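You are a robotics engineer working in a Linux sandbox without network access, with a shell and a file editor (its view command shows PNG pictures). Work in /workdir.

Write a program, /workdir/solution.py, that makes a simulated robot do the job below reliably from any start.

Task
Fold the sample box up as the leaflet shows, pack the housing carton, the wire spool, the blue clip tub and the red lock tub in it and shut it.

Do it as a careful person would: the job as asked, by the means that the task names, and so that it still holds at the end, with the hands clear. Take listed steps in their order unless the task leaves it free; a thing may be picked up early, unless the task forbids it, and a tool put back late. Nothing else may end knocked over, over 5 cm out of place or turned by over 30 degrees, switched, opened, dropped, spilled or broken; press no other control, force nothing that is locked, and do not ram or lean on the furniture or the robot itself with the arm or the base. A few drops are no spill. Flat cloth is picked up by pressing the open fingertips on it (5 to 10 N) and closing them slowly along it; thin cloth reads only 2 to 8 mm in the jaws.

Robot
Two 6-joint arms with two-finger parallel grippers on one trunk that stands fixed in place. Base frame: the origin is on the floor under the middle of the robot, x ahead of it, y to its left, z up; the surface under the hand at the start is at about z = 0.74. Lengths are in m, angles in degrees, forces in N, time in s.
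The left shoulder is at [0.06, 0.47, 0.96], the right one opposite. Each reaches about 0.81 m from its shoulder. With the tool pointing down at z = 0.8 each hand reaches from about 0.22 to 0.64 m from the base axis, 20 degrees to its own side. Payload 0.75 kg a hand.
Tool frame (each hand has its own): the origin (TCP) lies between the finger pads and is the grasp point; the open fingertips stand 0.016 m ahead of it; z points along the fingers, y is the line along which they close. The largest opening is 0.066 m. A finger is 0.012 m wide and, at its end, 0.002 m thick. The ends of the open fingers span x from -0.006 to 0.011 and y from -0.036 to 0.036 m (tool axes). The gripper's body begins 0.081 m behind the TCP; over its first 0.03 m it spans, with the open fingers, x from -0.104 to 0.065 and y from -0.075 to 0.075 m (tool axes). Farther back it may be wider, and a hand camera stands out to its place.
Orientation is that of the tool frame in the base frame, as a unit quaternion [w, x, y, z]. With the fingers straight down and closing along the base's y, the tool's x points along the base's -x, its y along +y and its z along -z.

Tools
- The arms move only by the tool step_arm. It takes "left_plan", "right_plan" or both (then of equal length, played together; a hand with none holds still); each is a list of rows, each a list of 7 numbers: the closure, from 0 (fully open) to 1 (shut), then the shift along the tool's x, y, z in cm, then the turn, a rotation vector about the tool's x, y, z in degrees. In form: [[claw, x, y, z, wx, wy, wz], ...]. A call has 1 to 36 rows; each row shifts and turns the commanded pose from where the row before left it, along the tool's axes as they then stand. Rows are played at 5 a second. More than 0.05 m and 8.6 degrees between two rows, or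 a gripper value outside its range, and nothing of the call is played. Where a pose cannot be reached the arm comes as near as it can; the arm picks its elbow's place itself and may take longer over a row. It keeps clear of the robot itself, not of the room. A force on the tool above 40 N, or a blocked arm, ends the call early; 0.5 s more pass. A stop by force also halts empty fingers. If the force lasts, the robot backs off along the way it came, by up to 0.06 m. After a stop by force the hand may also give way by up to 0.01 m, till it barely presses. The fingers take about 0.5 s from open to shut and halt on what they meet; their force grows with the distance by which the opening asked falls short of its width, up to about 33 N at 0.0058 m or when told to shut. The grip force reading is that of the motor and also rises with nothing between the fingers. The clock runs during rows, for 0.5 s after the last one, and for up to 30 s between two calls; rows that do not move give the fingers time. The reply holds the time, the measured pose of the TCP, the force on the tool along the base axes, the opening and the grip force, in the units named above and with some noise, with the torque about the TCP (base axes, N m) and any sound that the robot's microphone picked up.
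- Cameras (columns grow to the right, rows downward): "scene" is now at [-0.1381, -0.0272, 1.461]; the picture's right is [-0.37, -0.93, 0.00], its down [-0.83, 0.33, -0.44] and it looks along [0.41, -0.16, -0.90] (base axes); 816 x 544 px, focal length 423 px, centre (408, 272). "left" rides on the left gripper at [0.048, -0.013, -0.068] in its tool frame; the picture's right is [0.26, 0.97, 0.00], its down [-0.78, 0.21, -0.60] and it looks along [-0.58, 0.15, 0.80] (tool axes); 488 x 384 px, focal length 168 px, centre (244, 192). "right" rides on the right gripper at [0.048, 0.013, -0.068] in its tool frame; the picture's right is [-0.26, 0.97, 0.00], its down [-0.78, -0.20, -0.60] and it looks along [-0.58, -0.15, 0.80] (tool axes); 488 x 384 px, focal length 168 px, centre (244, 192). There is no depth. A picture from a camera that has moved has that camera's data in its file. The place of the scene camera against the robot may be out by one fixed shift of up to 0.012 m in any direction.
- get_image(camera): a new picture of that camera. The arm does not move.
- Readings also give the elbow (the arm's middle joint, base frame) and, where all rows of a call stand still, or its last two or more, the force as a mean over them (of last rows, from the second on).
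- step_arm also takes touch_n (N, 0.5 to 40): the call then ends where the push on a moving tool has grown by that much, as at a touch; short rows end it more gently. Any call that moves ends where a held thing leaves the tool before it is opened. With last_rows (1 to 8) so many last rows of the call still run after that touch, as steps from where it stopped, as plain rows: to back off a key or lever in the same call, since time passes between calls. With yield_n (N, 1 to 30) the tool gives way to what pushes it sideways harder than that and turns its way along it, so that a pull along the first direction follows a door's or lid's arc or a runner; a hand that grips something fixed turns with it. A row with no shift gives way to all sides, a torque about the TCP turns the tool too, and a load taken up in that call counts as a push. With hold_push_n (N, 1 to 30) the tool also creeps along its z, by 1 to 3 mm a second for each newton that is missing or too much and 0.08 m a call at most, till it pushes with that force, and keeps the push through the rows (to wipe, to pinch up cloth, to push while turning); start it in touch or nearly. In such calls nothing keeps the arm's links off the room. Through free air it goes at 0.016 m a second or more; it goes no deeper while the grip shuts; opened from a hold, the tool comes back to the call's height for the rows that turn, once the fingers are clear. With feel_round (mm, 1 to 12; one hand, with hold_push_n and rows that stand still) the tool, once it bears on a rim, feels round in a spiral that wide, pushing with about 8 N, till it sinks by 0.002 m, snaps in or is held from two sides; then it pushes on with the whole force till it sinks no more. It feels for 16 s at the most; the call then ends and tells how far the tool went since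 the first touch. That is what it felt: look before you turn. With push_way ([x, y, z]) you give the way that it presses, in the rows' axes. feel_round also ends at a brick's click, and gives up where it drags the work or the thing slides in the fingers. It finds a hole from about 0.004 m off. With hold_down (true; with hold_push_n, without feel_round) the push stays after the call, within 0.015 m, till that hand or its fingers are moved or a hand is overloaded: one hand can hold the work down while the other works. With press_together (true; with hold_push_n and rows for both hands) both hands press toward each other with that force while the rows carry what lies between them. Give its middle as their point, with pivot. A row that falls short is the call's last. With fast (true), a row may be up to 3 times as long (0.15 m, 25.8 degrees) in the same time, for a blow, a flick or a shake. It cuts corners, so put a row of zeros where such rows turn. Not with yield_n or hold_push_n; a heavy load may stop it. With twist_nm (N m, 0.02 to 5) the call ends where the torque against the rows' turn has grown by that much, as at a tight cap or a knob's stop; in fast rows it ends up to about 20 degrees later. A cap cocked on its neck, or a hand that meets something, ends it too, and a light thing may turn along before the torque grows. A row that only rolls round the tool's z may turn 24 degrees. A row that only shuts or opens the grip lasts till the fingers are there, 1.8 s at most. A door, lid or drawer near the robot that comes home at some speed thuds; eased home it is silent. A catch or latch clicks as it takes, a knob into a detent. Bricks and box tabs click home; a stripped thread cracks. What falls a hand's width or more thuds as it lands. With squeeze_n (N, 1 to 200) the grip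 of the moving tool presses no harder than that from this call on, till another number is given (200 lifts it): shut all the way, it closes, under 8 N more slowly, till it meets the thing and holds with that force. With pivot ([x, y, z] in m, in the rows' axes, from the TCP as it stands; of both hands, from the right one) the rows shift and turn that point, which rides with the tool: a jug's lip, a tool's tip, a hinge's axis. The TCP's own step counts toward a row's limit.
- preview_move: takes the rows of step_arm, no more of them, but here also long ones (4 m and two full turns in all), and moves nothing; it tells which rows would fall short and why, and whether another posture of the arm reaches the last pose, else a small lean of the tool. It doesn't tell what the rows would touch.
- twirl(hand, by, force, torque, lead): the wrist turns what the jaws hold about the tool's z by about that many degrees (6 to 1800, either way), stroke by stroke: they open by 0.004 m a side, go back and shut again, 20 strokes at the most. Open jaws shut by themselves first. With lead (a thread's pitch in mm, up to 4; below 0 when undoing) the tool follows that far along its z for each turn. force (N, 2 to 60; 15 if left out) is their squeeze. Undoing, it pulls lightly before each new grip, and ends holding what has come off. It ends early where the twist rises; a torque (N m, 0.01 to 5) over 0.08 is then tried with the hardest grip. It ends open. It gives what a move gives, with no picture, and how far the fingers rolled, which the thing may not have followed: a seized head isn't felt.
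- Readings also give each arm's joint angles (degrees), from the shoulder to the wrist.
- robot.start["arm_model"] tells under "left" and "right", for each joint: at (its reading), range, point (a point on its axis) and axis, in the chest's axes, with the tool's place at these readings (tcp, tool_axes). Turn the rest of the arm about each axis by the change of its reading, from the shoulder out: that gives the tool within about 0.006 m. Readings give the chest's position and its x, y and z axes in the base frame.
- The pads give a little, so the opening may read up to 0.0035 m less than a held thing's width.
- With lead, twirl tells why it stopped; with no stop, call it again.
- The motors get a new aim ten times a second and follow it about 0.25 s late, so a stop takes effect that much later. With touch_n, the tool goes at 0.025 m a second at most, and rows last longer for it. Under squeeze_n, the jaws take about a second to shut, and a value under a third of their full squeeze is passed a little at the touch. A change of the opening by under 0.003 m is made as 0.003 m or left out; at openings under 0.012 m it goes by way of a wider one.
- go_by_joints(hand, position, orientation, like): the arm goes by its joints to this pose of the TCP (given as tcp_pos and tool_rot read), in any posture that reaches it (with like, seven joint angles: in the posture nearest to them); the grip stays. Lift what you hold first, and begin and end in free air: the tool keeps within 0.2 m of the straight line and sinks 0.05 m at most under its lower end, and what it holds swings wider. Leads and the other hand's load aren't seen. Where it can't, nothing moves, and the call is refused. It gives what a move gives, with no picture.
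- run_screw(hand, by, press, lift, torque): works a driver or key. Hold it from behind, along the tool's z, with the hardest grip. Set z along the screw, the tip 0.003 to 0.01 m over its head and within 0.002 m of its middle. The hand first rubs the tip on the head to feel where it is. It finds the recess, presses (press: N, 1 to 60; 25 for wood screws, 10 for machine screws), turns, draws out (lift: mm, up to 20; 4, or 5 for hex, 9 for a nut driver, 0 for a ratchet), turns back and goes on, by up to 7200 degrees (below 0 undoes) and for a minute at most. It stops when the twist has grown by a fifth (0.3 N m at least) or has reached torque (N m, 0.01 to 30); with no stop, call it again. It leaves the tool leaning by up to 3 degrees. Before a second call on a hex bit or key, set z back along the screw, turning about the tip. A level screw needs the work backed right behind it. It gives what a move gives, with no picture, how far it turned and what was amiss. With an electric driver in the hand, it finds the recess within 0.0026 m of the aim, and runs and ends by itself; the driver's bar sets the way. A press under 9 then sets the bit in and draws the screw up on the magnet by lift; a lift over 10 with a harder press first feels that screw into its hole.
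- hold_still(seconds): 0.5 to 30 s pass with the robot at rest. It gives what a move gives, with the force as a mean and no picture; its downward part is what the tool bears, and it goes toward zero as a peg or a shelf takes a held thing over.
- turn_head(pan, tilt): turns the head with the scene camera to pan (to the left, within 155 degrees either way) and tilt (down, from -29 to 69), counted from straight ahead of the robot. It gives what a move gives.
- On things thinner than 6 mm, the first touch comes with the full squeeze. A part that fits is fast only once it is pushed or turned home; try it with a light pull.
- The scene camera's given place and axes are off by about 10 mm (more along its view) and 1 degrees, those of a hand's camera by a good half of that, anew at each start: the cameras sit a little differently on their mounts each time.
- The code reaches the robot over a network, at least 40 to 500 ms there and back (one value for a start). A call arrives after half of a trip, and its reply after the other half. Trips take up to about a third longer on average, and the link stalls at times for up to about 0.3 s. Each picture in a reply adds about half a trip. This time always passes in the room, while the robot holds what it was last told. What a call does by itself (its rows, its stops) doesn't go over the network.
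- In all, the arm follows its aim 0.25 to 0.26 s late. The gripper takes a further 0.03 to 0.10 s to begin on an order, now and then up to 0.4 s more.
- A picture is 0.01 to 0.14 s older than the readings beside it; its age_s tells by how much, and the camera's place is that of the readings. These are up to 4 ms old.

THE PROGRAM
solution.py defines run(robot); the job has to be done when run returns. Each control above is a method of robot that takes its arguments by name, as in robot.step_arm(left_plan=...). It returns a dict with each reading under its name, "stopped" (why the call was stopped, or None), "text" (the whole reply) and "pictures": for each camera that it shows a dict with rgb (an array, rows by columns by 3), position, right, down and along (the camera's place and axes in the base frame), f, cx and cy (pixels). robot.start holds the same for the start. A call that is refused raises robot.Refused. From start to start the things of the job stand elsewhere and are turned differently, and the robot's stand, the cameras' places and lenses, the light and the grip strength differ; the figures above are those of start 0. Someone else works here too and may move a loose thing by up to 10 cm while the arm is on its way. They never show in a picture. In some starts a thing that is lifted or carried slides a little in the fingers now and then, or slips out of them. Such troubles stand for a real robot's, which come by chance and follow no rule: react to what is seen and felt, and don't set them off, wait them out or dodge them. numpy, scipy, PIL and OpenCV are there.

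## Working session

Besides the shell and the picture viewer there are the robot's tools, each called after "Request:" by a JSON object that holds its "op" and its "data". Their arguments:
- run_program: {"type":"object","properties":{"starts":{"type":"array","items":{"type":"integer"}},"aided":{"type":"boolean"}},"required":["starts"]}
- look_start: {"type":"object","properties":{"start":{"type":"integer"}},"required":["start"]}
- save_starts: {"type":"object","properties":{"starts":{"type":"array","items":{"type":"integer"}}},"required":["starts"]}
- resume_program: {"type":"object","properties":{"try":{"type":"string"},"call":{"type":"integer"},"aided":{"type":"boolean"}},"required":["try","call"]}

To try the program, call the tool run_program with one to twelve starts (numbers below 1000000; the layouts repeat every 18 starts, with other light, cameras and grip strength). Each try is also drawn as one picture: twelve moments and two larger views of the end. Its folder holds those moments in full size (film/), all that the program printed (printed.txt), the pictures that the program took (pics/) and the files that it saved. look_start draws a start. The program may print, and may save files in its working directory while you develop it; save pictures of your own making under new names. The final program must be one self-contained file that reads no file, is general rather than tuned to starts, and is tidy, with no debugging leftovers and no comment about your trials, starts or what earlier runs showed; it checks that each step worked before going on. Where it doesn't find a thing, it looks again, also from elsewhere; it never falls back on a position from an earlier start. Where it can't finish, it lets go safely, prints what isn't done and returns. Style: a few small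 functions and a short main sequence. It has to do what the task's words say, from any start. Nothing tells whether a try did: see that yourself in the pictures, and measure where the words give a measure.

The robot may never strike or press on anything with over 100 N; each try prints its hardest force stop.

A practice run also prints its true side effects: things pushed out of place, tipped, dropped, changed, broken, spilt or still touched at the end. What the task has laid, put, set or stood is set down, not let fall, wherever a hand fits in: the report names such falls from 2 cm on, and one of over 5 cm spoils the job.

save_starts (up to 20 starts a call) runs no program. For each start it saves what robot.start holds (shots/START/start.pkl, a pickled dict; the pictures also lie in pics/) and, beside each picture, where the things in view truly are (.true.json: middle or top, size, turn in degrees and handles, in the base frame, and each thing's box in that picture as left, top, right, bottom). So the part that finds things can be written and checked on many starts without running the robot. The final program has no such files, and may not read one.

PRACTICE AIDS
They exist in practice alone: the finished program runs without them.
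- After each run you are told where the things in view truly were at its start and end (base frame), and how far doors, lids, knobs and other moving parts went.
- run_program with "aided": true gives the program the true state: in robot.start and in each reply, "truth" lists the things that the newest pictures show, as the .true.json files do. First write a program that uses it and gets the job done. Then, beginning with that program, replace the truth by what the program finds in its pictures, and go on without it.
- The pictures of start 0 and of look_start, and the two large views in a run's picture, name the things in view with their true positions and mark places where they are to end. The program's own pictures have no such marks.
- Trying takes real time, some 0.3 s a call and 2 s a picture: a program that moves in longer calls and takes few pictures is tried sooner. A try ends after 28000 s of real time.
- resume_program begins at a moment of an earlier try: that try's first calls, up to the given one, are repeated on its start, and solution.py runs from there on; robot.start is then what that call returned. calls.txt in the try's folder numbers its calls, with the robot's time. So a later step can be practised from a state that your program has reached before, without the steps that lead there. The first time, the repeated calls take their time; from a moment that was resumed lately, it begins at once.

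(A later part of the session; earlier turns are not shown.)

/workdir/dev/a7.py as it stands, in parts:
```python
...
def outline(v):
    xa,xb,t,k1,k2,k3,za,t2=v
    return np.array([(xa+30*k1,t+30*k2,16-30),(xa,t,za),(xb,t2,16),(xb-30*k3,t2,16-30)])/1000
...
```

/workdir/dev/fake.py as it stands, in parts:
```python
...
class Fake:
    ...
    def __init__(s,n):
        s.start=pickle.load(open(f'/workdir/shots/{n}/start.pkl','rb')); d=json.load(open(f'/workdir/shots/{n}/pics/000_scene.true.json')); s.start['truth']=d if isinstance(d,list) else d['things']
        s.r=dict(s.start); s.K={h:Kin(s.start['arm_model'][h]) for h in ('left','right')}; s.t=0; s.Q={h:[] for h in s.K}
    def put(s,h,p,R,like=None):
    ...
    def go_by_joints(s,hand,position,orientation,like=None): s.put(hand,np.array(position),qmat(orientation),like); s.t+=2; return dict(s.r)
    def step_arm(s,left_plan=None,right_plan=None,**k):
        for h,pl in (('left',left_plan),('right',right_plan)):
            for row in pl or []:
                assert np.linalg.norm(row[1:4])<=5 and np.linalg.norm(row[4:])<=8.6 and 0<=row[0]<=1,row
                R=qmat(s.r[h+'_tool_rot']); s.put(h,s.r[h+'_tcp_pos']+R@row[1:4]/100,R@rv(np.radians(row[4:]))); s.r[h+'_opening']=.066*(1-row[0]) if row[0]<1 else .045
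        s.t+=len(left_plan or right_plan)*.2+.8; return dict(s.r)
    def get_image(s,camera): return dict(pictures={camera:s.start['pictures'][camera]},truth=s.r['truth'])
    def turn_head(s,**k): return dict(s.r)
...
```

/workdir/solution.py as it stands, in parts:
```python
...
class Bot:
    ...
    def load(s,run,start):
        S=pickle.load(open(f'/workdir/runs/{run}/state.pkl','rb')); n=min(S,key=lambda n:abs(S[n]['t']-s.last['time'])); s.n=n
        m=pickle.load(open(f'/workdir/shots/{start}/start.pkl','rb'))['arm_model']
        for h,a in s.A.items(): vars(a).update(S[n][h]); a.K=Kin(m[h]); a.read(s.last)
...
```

View /workdir/v/a.png

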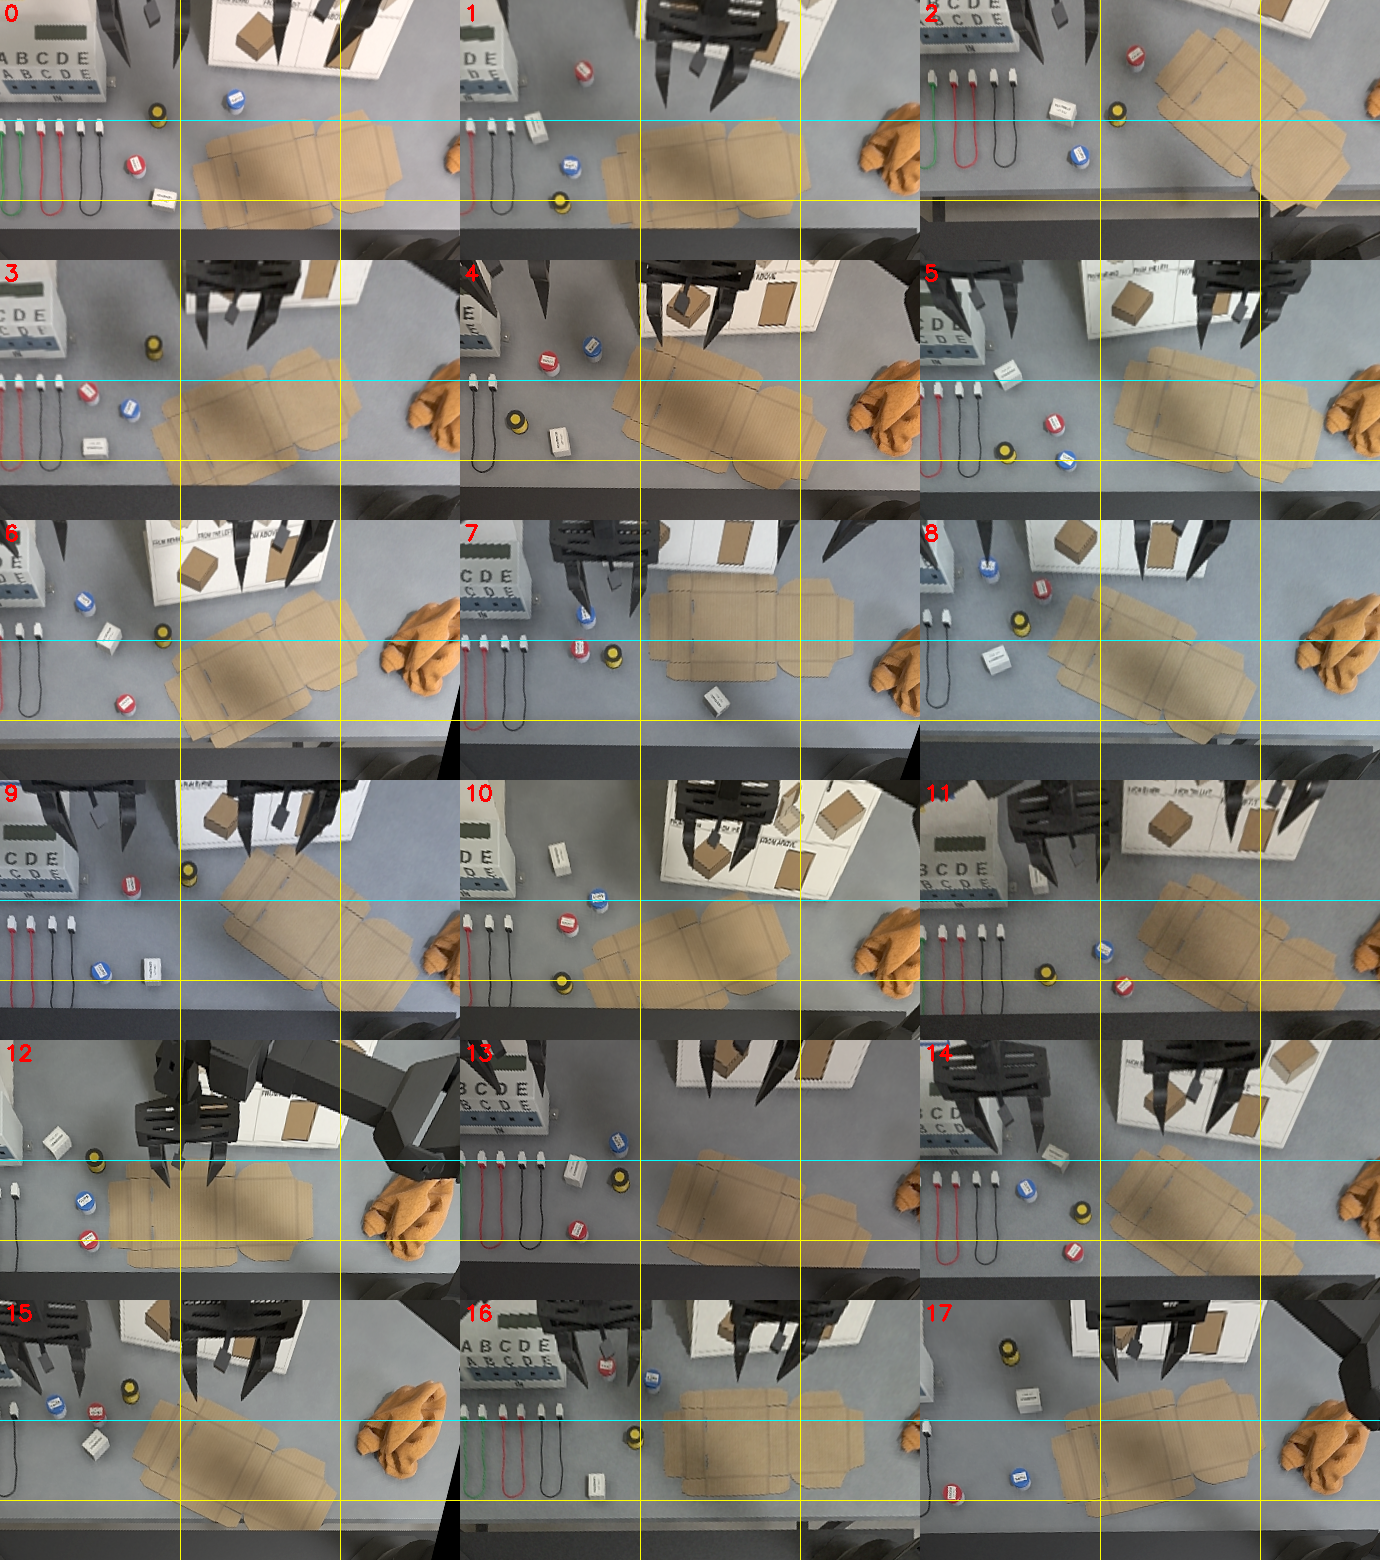

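```bash
mkdir -p /workdir/src; cd /workdir/src; cat > a_base.py <<'E'
"""Fold the sample box, pack the four parts in it and shut it.

Lengths are in mm, angles in degrees (joints in radians); poses are 4 x 4 matrices.
"""
from collections import namedtuple

import cv2
import numpy as np
from scipy.spatial.transform import Rotation

X, Y, Z = np.eye(3)
TABLE = 740.0
CARD = 3.0
OPEN = 66.0


class Trouble(Exception):
    """A step did not work."""


# ---------------------------------------------------------------- geometry

def sin(angle):
    return np.sin(np.radians(angle))


def cos(angle):
    return np.cos(np.radians(angle))


def unit(v):
    return v / (np.linalg.norm(v, axis=-1, keepdims=True) + 1e-12)


def pose_of(rot, pos):
    pose = np.eye(4)
    pose[:3, :3], pose[:3, 3] = rot, pos
    return pose


def shift(x=0.0, y=0.0, z=0.0):
    return pose_of(np.eye(3), (x, y, z))


def turn(axis, angle=1.0):
    return pose_of(cv2.Rodrigues(np.radians(angle) * np.asarray(axis, float))[0], 0)


def inv(pose):
    return pose_of(pose[:3, :3].T, -pose[:3, :3].T @ pose[:3, 3])


def apply(pose, points):
    return np.asarray(points) @ pose[:3, :3].T + pose[:3, 3]


def rotvec(pose):
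    return Rotation.from_matrix(pose[:3, :3]).as_rotvec(degrees=True)


def blend(a, b, t):
    return pose_of((a @ turn(rotvec(inv(a) @ b), t))[:3, :3], (1 - t) * a[:3, 3] + t * b[:3, 3])


def sweep(start, end, step=6.0):
    return np.linspace(start, end, int(abs(end - start) / step) + 2)


def tip(camera=1, finger=0.0):
    """The hand pointing down, closing along x, with a fingertip place at the origin.

    camera: the side (+y or -y) its camera is on; finger: that place's x from the jaws' middle.
    """
    axes = np.c_[camera * Y, camera * X, -Z]
    return shift(-finger) @ pose_of(axes, 0) @ shift(-3.4, 0, -16)

E
cat > b_arm.py <<'E'

# ---------------------------------------------------------------- arms

Step = namedtuple("Step", "pose gap push rows pace on", defaults=(None, None, None, 1, 20.0, 0.0))
JOINTS = [0, 1, 3, 4, 5, 6]
STIFFNESS = 1e3 * np.array([55, 265, 227, 12, 37, 12])


class Arm:
    """One arm; its commands allow for joint offsets, sag, friction and the wanted push."""

    def __init__(self, name, start):
        model, chest = start["arm_model"][name], np.array(start["chest position"])
        self.name = name
        self.zero = np.radians(model["at"])[JOINTS]
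        self.limits = np.radians(model["range"])[JOINTS]
        self.points = 1e3 * (np.array(model["point"])[JOINTS] + chest)
        self.axes = unit(np.array(model["axis"])[JOINTS])
        axes = Rotation.from_matrix(np.transpose(model["tool_axes"])).as_matrix()
        self.home = pose_of(axes, 1e3 * (model["tcp"] + chest))
        self.offset = np.zeros(6)
        self.read(start)
        self.gap = self.opening
        self.settle(self.reading, self.joints)

    def read(self, reply):
        w, x, y, z = reply[self.name + "_tool_rot"]
        rot = Rotation.from_quat([x, y, z, w]).as_matrix()
        self.reading = pose_of(rot, 1e3 * np.array(reply[self.name + "_tcp_pos"]))
        self.joints = np.radians(reply[self.name + "_joint angles"])[JOINTS]
        self.opening = 1e3 * reply[self.name + "_opening"]
        self.grip = reply[self.name + "_grasp_force"]

    def settle(self, command, joints):
        self.command, self.wanted, self.heading = command, joints, np.zeros(6)
        self.aim, self.wrench = self.forward(joints + self.offset)[0], np.zeros(6)

    def forward(self, joints):
        """The tool's pose and Jacobian at these joint angles."""
        pose, points, axes = np.eye(4), [], []
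        for point, axis, angle in zip(self.points, self.axes, np.degrees(joints - self.zero)):
            points.append(apply(pose, point))
            axes.append(pose[:3, :3] @ axis)
            rot = turn(axis, angle)[:3, :3]
            pose = pose @ pose_of(rot, point - rot @ point)
        pose = pose @ self.home
        return pose, np.c_[np.cross(axes, pose[:3, 3] - points), axes].T

    def inverse(self, pose, joints):
        """Joint readings, near the given ones, at which the tool truly has this pose."""
        weights = np.repeat([1e-3, 1], 3)
        for _ in range(60):
            now, jac = self.forward(joints + self.offset)
            error = weights * np.r_[pose[:3, 3] - now[:3, 3], np.radians(rotvec(pose @ inv(now)))]
            if np.abs(error).max() < 1e-5:
                if (joints > self.limits[:, 0]).all() and (joints < self.limits[:, 1]).all():
                    return joints
                break
            jac = weights[:, None] * jac
            change = np.linalg.solve(jac.T @ jac + 1e-6 * np.eye(6), jac.T @ error)
            joints = joints + change * min(1, 0.3 / np.abs(change).max())
        raise Trouble(f"the {self.name} hand cannot reach {pose[:3, 3].round()}")

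    @property
    def pose(self):
        return self.forward(self.joints + self.offset)[0]

    def command_for(self, joints, heading, wrench):
        jac = self.forward(joints)[1]
        lever = -jac[2] / 1e3
        sag = np.array([0, 2.7, 0.9, 2.6, 1.8, 0]) * lever
        friction = np.array([0.18, 0.25 + 1.7 * abs(lever[1]), 0.48, 0.18, 0.28, 0.24])
        lead = np.radians(friction * heading - sag) + jac.T @ wrench / STIFFNESS
        return self.forward(joints + lead)[0]

    def row(self, pose, gap, wrench):
        joints = self.inverse(pose, self.wanted)
        self.heading = np.clip(self.heading + np.degrees(joints - self.wanted) / 0.06, -1, 1)
        command = self.command_for(joints, self.heading, wrench)
        change = inv(self.command) @ command
        self.command, self.wanted = command, joints
        closure = 1.0 if gap < 10 else max(0.0, 1 - gap / OPEN)
        return [float(v) for v in (closure, *change[:3, 3] / 10, *rotvec(change))]

    def rows(self, steps):
        rows = []
        for step in steps:
            pose = self.aim if step.pose is None else step.pose
            gap = self.gap if step.gap is None else step.gap
            wrench = self.wrench
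            if step.push is not None:
                force = -step.push * Z if np.isscalar(step.push) else np.array(step.push)
                wrench = np.r_[force, np.cross(pose[:3, :3] @ (3.4, step.on, 16), force)]
            change = inv(self.aim) @ pose
            count = int(np.ceil(max(step.rows, np.linalg.norm(change[:3, 3]) / step.pace,
                                    np.linalg.norm(rotvec(change)) / 6.01)))
            for t in np.arange(1, count + 1) / count:
                rows.append(self.row(blend(self.aim, pose, t), self.gap + t * (gap - self.gap),
                                     self.wrench + t * (wrench - self.wrench)))
            self.aim, self.gap, self.wrench = pose, gap, wrench
        return rows


class Body:
    """Both arms and the link to the robot."""

    def __init__(self, robot, start):
        self.robot = robot
        self.left, self.right = Arm("left", start), Arm("right", start)

    def take(self, reply):
        self.reply = reply
        self.left.read(reply)
        self.right.read(reply)

    def jump(self, arm, pose):
        """Go through free air by the joints; this also pins down the commanded pose."""
        joints = arm.inverse(pose, arm.wanted)
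        command = arm.command_for(joints, np.zeros(6), np.zeros(6))
        x, y, z, w = Rotation.from_matrix(command[:3, :3]).as_quat().tolist()
        self.take(self.robot.go_by_joints(
            hand=arm.name, position=(command[:3, 3] / 1e3).tolist(), orientation=[w, x, y, z],
            like=np.degrees(np.insert(joints, 2, 0)).tolist()))
        arm.settle(command, joints)

    def move(self, arm, *steps, **options):
        self.move_both({arm: steps}, **options)

    def move_both(self, plans, **options):
        plans = {arm: arm.rows(steps) for arm, steps in plans.items()}
        count = max(map(len, plans.values()))
        for rows in plans.values():
            rows += [rows[-1][:1] + [0.0] * 6] * (count - len(rows))
        for i in range(0, count, 36):
            part = {arm.name + "_plan": rows[i:i + 36] for arm, rows in plans.items()}
            self.take(self.robot.step_arm(**part, **options))
            if self.reply["stopped"] or "out of reach" in self.reply["text"]:
                raise Trouble(self.reply["stopped"] or "a hand fell short")

E
cat > c_box.py <<'E'

# ---------------------------------------------------------------- the box

def both_sides(half):
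    return half + [(x, -y) for x, y in reversed(half)]


def mirrored(outline):
    return [(x, -y) for x, y in reversed(outline)]


def ear(length):
    return [(0, 2.9), (length, 2.9), (length, 35.2), (length - 20.4, 45.3), (0, 45.3)]


WING = [(0, 4.4), (16.2, 12.6), (28.7, 28.4), (39.3, 49.1), (39.3, 131.4), (0, 146.7)]
# Each panel: parent, hinge place and heading in the parent, outline. A panel's x runs away
# from its hinge and its z is the normal of its inner face. The base's y points to the front wall.
PANELS = {
    "base": (None, (0, 0), 0, both_sides([(-86.5, -81.5), (86.5, -81.5)])),
    "far side": ("base", (86.5, 0), 0, both_sides([(0, -78), (47.2, -78)])),
    "near side": ("base", (-86.5, 0), 180, both_sides([(0, -78), (47.2, -78)])),
    "far front ear": ("far side", (0, 78), 90, mirrored(ear(60))),
    "far back ear": ("far side", (0, -78), -90, ear(55.2)),
    "near front ear": ("near side", (0, -78), -90, ear(60)),
    "near back ear": ("near side", (0, 78), 90, mirrored(ear(55.2))),
    "front": ("base", (0, 81.5), 90, both_sides([(0, -87.9), (47, -87.9)])),
    "top": ("front", (47, 0), 0, both_sides([(0, -87.9), (6.8, -87.9)])),
    "inner": ("top", (6.8, 0), 0, both_sides([(0, -82.8), (44.8, -82.8)])),
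    "back": ("base", (0, -81.5), -90, both_sides([(0, -86.6), (47.1, -86.6)])),
    "lid": ("back", (47.1, 0), 0, both_sides([(0, -82), (152.9, -82)])),
    "flap": ("lid", (152.9, 0), 0, both_sides([(0, -77.8), (39.2, -65.8)])),
    "far wing": ("lid", (0, 82), 90, mirrored(WING)),
    "near wing": ("lid", (0, -82), -90, WING),
}
HINGES = list(PANELS)[1:]


def lying(x, y, yaw):
    return shift(x, y, TABLE + CARD / 2) @ turn(Z, yaw)


class Box:
    """Where the blank lies and how far each crease is folded."""

    def __init__(self, pose, angles=None):
        self.pose, self.angles = pose, dict.fromkeys(HINGES, 0.0) | (angles or {})

    def bent(self, **angles):
        return Box(self.pose, self.angles | angles)

    def frame(self, name, angle=None):
        parent, place, heading, _ = PANELS[name]
        if parent is None:
            return self.pose
        angle = self.angles[name] if angle is None else angle
        return self.frame(parent) @ shift(*place) @ turn(Z, heading) @ turn(Y, -angle)

E
cat > dev.py <<'E'

# DEV
import pickle
NAMES={'right side':'near side','left side':'far side','right front ear':'near front ear','left front ear':'far front ear','right back ear':'near back ear','left back ear':'far back ear','front wall':'front','wall top':'top','inner wall':'inner','back wall':'back','lid':'lid','lid flap':'flap','left lid wing':'far wing','right lid wing':'near wing'}
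np.set_printoptions(suppress=True,precision=1,linewidth=200)
CAL={17:([.04,-.47,.63,1.02,-1.74,-2.07],[1.07,.77,-.81,-3.46,.69,1.39]),12:([-1.83,-.88,.77,5.39,-.42,4.41],[-1.11,.44,-.82,1.49,3,-1.14])}
def short(n): return ''.join(w[0] for w in n.split()) if ' ' in n else n
class Dev(Folder):
    def __init__(s,robot,start=17,resume=None):
        st=pickle.load(open(f'/workdir/shots/{start}/start.pkl','rb'))
        Body.__init__(s,robot,st); s.out=open('out.txt','w'); s.states={}; s.truth=Box(lying(0,0,0)); s.tilt=0; s.shown={}; s.box=s.truth; s.n=0; s.things={}
        if resume:
            S=pickle.load(open(f'/workdir/runs/{resume}/state.pkl','rb')); t=min(S,key=lambda t:abs(t-robot.start['time'])); s.states={k:v for k,v in S.items() if k<=t}
            l,r,b,tr,s.n=S[t]; vars(s.left).update(l); vars(s.right).update(r); s.box=Box(*b); s.truth=Box(*tr); print('resumed at',t,robot.start['time'],s.n,file=s.out)
        else:
            for a,c in zip((s.left,s.right),CAL[start]): a.offset=np.radians(c); a.settle(a.reading,a.joints)
            robot.get_image(camera='scene'); s.n=1
        s.n-=1; s.take(robot.start)
        if not resume: s.see()
    def take(s,r):
        Body.take(s,r); s.n+=1; s.truth=Box(s.truth.pose,s.truth.angles)
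        for x in r.get('truth') or []:
            if x['name']=='sample box': s.truth.pose=lying(x['centre'][0]*1e3,x['centre'][1]*1e3,x['yaw']+180); s.tilt=(round(x['centre'][2]*1e3-741.5),x['tilt'])
            elif x['name'][11:] in NAMES: s.truth.angles[NAMES[x['name'][11:]]]=x['now']
            else: s.things[x['name']]=x
    def save(s):
        s.states[s.reply['time']]=(dict(vars(s.left)),dict(vars(s.right)),(s.box.pose,dict(s.box.angles)),(s.truth.pose,dict(s.truth.angles)),s.n); pickle.dump(s.states,open('state.pkl','wb'))
    def jump(s,*a): Folder.jump(s,*a); s.save()
    def move_both(s,plans,**k):
        try: Folder.move_both(s,plans,**k); s.save()
        finally:
            import sys; f=sys._getframe(1)
            while f.f_code.co_name in('move','move_both'): f=f.f_back
            for a in plans: s.note(f.f_code.co_name,a)
    def see(s,arm=None): s.box=Box(s.truth.pose,s.truth.angles)
    def pic(s,c): s.robot.get_image(camera=c); s.n+=1
    def note(s,tag,a):
        b=s.truth; Bi=inv(b.pose); p=apply(Bi@a.pose,(3.4,0,16)); e=p-apply(Bi@a.aim,(3.4,0,16)); f=lambda v:','.join(f'{x:.0f}' for x in v)
        now={short(k):round(v) for k,v in b.angles.items()}; now['@']=f([*b.pose[:2,3],rotvec(b.pose)[2]])+(str(s.tilt) if s.tilt and (abs(s.tilt[0])>1 or s.tilt[1]) else '')
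        d=' '.join(f'{k}={v}' for k,v in now.items() if (v!=s.shown.get(k) if k=='@' else abs(v-s.shown.get(k,0))>1 and not s.shown.update({k:v}))); s.shown['@']=now['@']
        ex=[l for l in s.reply['text'].split('\n') if any(w in l for w in('sound','click','thud','hear','stopped in','out of reach'))]
        print(s.n,tag,a.name[0],f(p),'e',f(e),f'g{a.opening:.0f}/{a.grip:.0f} F{np.linalg.norm(s.reply[a.name+"_contact_force"]):.0f}',d,*[x[:70] for x in ex],file=s.out,flush=True)
E
cat > mk.sh <<'E'
#!/bin/bash
cd /workdir/src; cat a_base.py b_arm.py c_box.py f_fold.py dev.py "$@" > ../solution.py; python3 -m py_compile ../solution.py
E
chmod +x mk.sh
cat > f_fold.py <<'E'

# ---------------------------------------------------------------- folding

def pinching(panel, reach, along=0.0, camera=1, slant=0.0):
    """The hand taking a panel by its faces, its fingertips `reach` from the hinge."""
    return panel @ shift(reach, along) @ turn(Z, slant) @ turn(Y, 90) @ tip(camera)


class Folder(Body):
    def flip(self, arm, name, along, camera, roll=32):
        """Pin the base with one finger, squeeze the wall's edge with the other and roll it up."""
        crease = self.box.frame(name, 0) @ shift(0, along, CARD / 2)
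        edge = 47.2 * cos(self.box.angles[name])

        def hand(x, z, lean, gap):
            return crease @ shift(x, 0, z) @ turn(Y, -lean) @ tip(camera, -gap / 2)

        x, on = edge + 3.5 - OPEN, -26 * camera
        self.move(arm, Step(hand(x, 45, -2.6, OPEN), OPEN), Step(hand(x, 0, -2.6, OPEN), pace=9),
                  Step(push=17, on=on, rows=2))
        self.move(arm, Step(gap=0), Step(rows=2), squeeze_n=13)
        for lean in (roll / 3, roll * 2 / 3, roll):
            x = min(-1, 1 + apply(inv(crease) @ arm.pose, (0, -camera * arm.opening / 2, 16))[0])
            self.move(arm, Step(hand(x, 0, lean, arm.opening), push=15, on=on, rows=3))
            if arm.opening < 25:
                break
        arm.gap = gap = arm.opening
        self.move(arm, Step(hand(x, 0, lean, gap), push=4, on=on, rows=2),
                  Step(hand(x, 4, lean, gap + 6), gap + 6, push=0, rows=2),
                  Step(hand(x, 8, lean, gap + 16), gap + 16, rows=2),
                  Step(hand(x, 45, 0, gap + 16)), squeeze_n=200)

    def take_wall(self, arm, name, along, camera, lean=15):
        """Close the jaws on a slightly raised wall, which stands it up; returns the grip's reach."""
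        angle = self.box.angles[name]
        edge = self.box.frame(name) @ shift(47.2, along) @ turn(Y, angle + lean)
        depth = min((47.2 * sin(angle) - 1) / cos(lean), 39 * sin(angle + lean))
        gap = depth * cos(angle + lean) / sin(angle + lean) + 16
        around = edge @ shift(6, 0, -depth) @ tip(camera, gap / 2)
        reach = 46 - depth
        self.move(arm, Step(around @ shift(z=-35), gap), Step(around, pace=8),
                  Step(pinching(self.box.frame(name, 90 - lean), reach, along, camera), 8, rows=7),
                  Step(gap=0, rows=3))
        return reach

    def fold_side(self, name, along, camera):
        arm = self.right
        for _ in range(4):
            self.flip(arm, name, along, camera)
            self.see(arm)
            if self.box.angles[name] > 16:
                break
        else:
            raise Trouble("no flip")
        reach = self.take_wall(arm, name, along, camera)
        def held(angle):
            return pinching(self.box.frame(name, angle), reach, along, camera)
        self.move(arm, *[Step(held(a), push=3) for a in sweep(75, 136)], Step(rows=40))
        self.move(arm, *[Step(held(a)) for a in sweep(136, 80)], Step(push=0))
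        return held(80)
E
cat > e1.py <<'E'
def run(robot):
    F=Dev(robot); R=F.right
    # drag
    top=F.box.pose@shift(0,-20,1.5)@tip(-1); F.jump(R,shift(z=80)@top)
    d=shift(-55,-15)
    F.move(R,Step(top,40,pace=12),Step(push=8),Step(d@top,pace=10),Step(push=0),Step(shift(z=60)@d@top)); F.see()
    g=F.fold_side('far side',-45,-1)
    goal=lying(410,-100,0); m=goal@inv(F.box.pose)
    F.move(R,Step(m@g,pace=12)); F.move(R,Step(gap=30,rows=2),Step(m@g@shift(z=-50)),Step(goal@shift(-60,-45,80)@tip(-1))); F.see()
    g=F.fold_side('near side',45,1)
    F.move(R,Step(gap=30,rows=2),Step(g@shift(z=-60))); F.see(); F.pic('right')
E
./mk.sh e1.py; cd ../dev; python3 - <<'E'
s=open('fake.py').read()
s=s.replace("    def get_image","""    def bend(s,**k):
        for x in s.r['truth']:
            if x['name'][11:] in k: x['now']=k[x['name'][11:]]
    def get_image""")
s=s.replace("s.r=dict(s.start);","s.r=dict(s.start); s.bend(**{'left side':17,'right side':17});")
open('fake.py','w').write(s)
E
python3 fake.py 2>&1 | tail -4
```

```text
    joints = self.inverse(pose, self.wanted)
  File "/workdir/solution.py", line 138, in inverse
    raise Trouble(f"the {self.name} hand cannot reach {pose[:3, 3].round()}")
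<run_path>.Trouble: the right hand cannot reach [ 529. -102.  798.]
```

```bash
cd /workdir; ls; ls src dev runs; cat src/a_base.py src/b_arm.py
```

```text
__pycache__
dev
pics
runs
shots
solution.py
src
start0
v
dev:
a1.py
a2.py
a3.py
a4.py
a5.py
a5b.py
a6.py
a7.py
a8.py
arm.py
common.py
e1.py
e2.py
e3.py
e4.py
e5.py
e6.py
e7.py
e8.py
e9.py
fake.py
fits.pkl
g.pkl
kin.py
mk.sh
model.py
mont.py
rect.py

runs:
002_start12
003_start12
004_start12
004_start17
005_start12
006_start12
007_start12
008_start17
009_start17
010_start17
011_start17
012_start17
013_start17
014_start17
015_start17
016_start17
017_start17
018_start17
019_start17

src:
a_base.py
b_arm.py
c_box.py
dev.py
e1.py
f_fold.py
mk.sh
"""Fold the sample box, pack the four parts in it and shut it.

Lengths are in mm, angles in degrees (joints in radians); poses are 4 x 4 matrices.
"""
from collections import namedtuple

import cv2
import numpy as np
from scipy.spatial.transform import Rotation

X, Y, Z = np.eye(3)
TABLE = 740.0
CARD = 3.0
OPEN = 66.0


class Trouble(Exception):
    """A step did not work."""


# ---------------------------------------------------------------- geometry

def sin(angle):
    return np.sin(np.radians(angle))


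def cos(angle):
    return np.cos(np.radians(angle))


def unit(v):
    return v / (np.linalg.norm(v, axis=-1, keepdims=True) + 1e-12)


def pose_of(rot, pos):
    pose = np.eye(4)
    pose[:3, :3], pose[:3, 3] = rot, pos
    return pose


def shift(x=0.0, y=0.0, z=0.0):
    return pose_of(np.eye(3), (x, y, z))


def turn(axis, angle=1.0):
    return pose_of(cv2.Rodrigues(np.radians(angle) * np.asarray(axis, float))[0], 0)


def inv(pose):
    return pose_of(pose[:3, :3].T, -pose[:3, :3].T @ pose[:3, 3])


def apply(pose, points):
    return np.asarray(points) @ pose[:3, :3].T + pose[:3, 3]


def rotvec(pose):
    return Rotation.from_matrix(pose[:3, :3]).as_rotvec(degrees=True)


def blend(a, b, t):
    return pose_of((a @ turn(rotvec(inv(a) @ b), t))[:3, :3], (1 - t) * a[:3, 3] + t * b[:3, 3])


def sweep(start, end, step=6.0):
    return np.linspace(start, end, int(abs(end - start) / step) + 2)


def tip(camera=1, finger=0.0):
    """The hand pointing down, closing along x, with a fingertip place at the origin.

    camera: the side (+y or -y) its camera is on; finger: that place's x from the jaws' middle.
    """
    axes = np.c_[camera * Y, camera * X, -Z]
    return shift(-finger) @ pose_of(axes, 0) @ shift(-3.4, 0, -16)


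# ---------------------------------------------------------------- arms

Step = namedtuple("Step", "pose gap push rows pace on", defaults=(None, None, None, 1, 20.0, 0.0))
JOINTS = [0, 1, 3, 4, 5, 6]
STIFFNESS = 1e3 * np.array([55, 265, 227, 12, 37, 12])


class Arm:
    """One arm; its commands allow for joint offsets, sag, friction and the wanted push."""

    def __init__(self, name, start):
        model, chest = start["arm_model"][name], np.array(start["chest position"])
        self.name = name
        self.zero = np.radians(model["at"])[JOINTS]
        self.limits = np.radians(model["range"])[JOINTS]
        self.points = 1e3 * (np.array(model["point"])[JOINTS] + chest)
        self.axes = unit(np.array(model["axis"])[JOINTS])
        axes = Rotation.from_matrix(np.transpose(model["tool_axes"])).as_matrix()
        self.home = pose_of(axes, 1e3 * (model["tcp"] + chest))
        self.offset = np.zeros(6)
        self.read(start)
        self.gap = self.opening
        self.settle(self.reading, self.joints)

    def read(self, reply):
        w, x, y, z = reply[self.name + "_tool_rot"]
        rot = Rotation.from_quat([x, y, z, w]).as_matrix()
        self.reading = pose_of(rot, 1e3 * np.array(reply[self.name + "_tcp_pos"]))
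        self.joints = np.radians(reply[self.name + "_joint angles"])[JOINTS]
        self.opening = 1e3 * reply[self.name + "_opening"]
        self.grip = reply[self.name + "_grasp_force"]

    def settle(self, command, joints):
        self.command, self.wanted, self.heading = command, joints, np.zeros(6)
        self.aim, self.wrench = self.forward(joints + self.offset)[0], np.zeros(6)

    def forward(self, joints):
        """The tool's pose and Jacobian at these joint angles."""
        pose, points, axes = np.eye(4), [], []
        for point, axis, angle in zip(self.points, self.axes, np.degrees(joints - self.zero)):
            points.append(apply(pose, point))
            axes.append(pose[:3, :3] @ axis)
            rot = turn(axis, angle)[:3, :3]
            pose = pose @ pose_of(rot, point - rot @ point)
        pose = pose @ self.home
        return pose, np.c_[np.cross(axes, pose[:3, 3] - points), axes].T

    def inverse(self, pose, joints):
        """Joint readings, near the given ones, at which the tool truly has this pose."""
        weights = np.repeat([1e-3, 1], 3)
        for _ in range(60):
            now, jac = self.forward(joints + self.offset)
            error = weights * np.r_[pose[:3, 3] - now[:3, 3], np.radians(rotvec(pose @ inv(now)))]
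            if np.abs(error).max() < 1e-5:
                if (joints > self.limits[:, 0]).all() and (joints < self.limits[:, 1]).all():
                    return joints
                break
            jac = weights[:, None] * jac
            change = np.linalg.solve(jac.T @ jac + 1e-6 * np.eye(6), jac.T @ error)
            joints = joints + change * min(1, 0.3 / np.abs(change).max())
        raise Trouble(f"the {self.name} hand cannot reach {pose[:3, 3].round()}")

    @property
    def pose(self):
        return self.forward(self.joints + self.offset)[0]

    def command_for(self, joints, heading, wrench):
        jac = self.forward(joints)[1]
        lever = -jac[2] / 1e3
        sag = np.array([0, 2.7, 0.9, 2.6, 1.8, 0]) * lever
        friction = np.array([0.18, 0.25 + 1.7 * abs(lever[1]), 0.48, 0.18, 0.28, 0.24])
        lead = np.radians(friction * heading - sag) + jac.T @ wrench / STIFFNESS
        return self.forward(joints + lead)[0]

    def row(self, pose, gap, wrench):
        joints = self.inverse(pose, self.wanted)
        self.heading = np.clip(self.heading + np.degrees(joints - self.wanted) / 0.06, -1, 1)
        command = self.command_for(joints, self.heading, wrench)
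        change = inv(self.command) @ command
        self.command, self.wanted = command, joints
        closure = 1.0 if gap < 10 else max(0.0, 1 - gap / OPEN)
        return [float(v) for v in (closure, *change[:3, 3] / 10, *rotvec(change))]

    def rows(self, steps):
        rows = []
        for step in steps:
            pose = self.aim if step.pose is None else step.pose
            gap = self.gap if step.gap is None else step.gap
            wrench = self.wrench
            if step.push is not None:
                force = -step.push * Z if np.isscalar(step.push) else np.array(step.push)
                wrench = np.r_[force, np.cross(pose[:3, :3] @ (3.4, step.on, 16), force)]
            change = inv(self.aim) @ pose
            count = int(np.ceil(max(step.rows, np.linalg.norm(change[:3, 3]) / step.pace,
                                    np.linalg.norm(rotvec(change)) / 6.01)))
            for t in np.arange(1, count + 1) / count:
                rows.append(self.row(blend(self.aim, pose, t), self.gap + t * (gap - self.gap),
                                     self.wrench + t * (wrench - self.wrench)))
            self.aim, self.gap, self.wrench = pose, gap, wrench
        return rows


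class Body:
    """Both arms and the link to the robot."""

    def __init__(self, robot, start):
        self.robot = robot
        self.left, self.right = Arm("left", start), Arm("right", start)

    def take(self, reply):
        self.reply = reply
        self.left.read(reply)
        self.right.read(reply)

    def jump(self, arm, pose):
        """Go through free air by the joints; this also pins down the commanded pose."""
        joints = arm.inverse(pose, arm.wanted)
        command = arm.command_for(joints, np.zeros(6), np.zeros(6))
        x, y, z, w = Rotation.from_matrix(command[:3, :3]).as_quat().tolist()
        self.take(self.robot.go_by_joints(
            hand=arm.name, position=(command[:3, 3] / 1e3).tolist(), orientation=[w, x, y, z],
            like=np.degrees(np.insert(joints, 2, 0)).tolist()))
        arm.settle(command, joints)

    def move(self, arm, *steps, **options):
        self.move_both({arm: steps}, **options)

    def move_both(self, plans, **options):
        plans = {arm: arm.rows(steps) for arm, steps in plans.items()}
        count = max(map(len, plans.values()))
        for rows in plans.values():
            rows += [rows[-1][:1] + [0.0] * 6] * (count - len(rows))
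        for i in range(0, count, 36):
            part = {arm.name + "_plan": rows[i:i + 36] for arm, rows in plans.items()}
            self.take(self.robot.step_arm(**part, **options))
            if self.reply["stopped"] or "out of reach" in self.reply["text"]:
                raise Trouble(self.reply["stopped"] or "a hand fell short")
```

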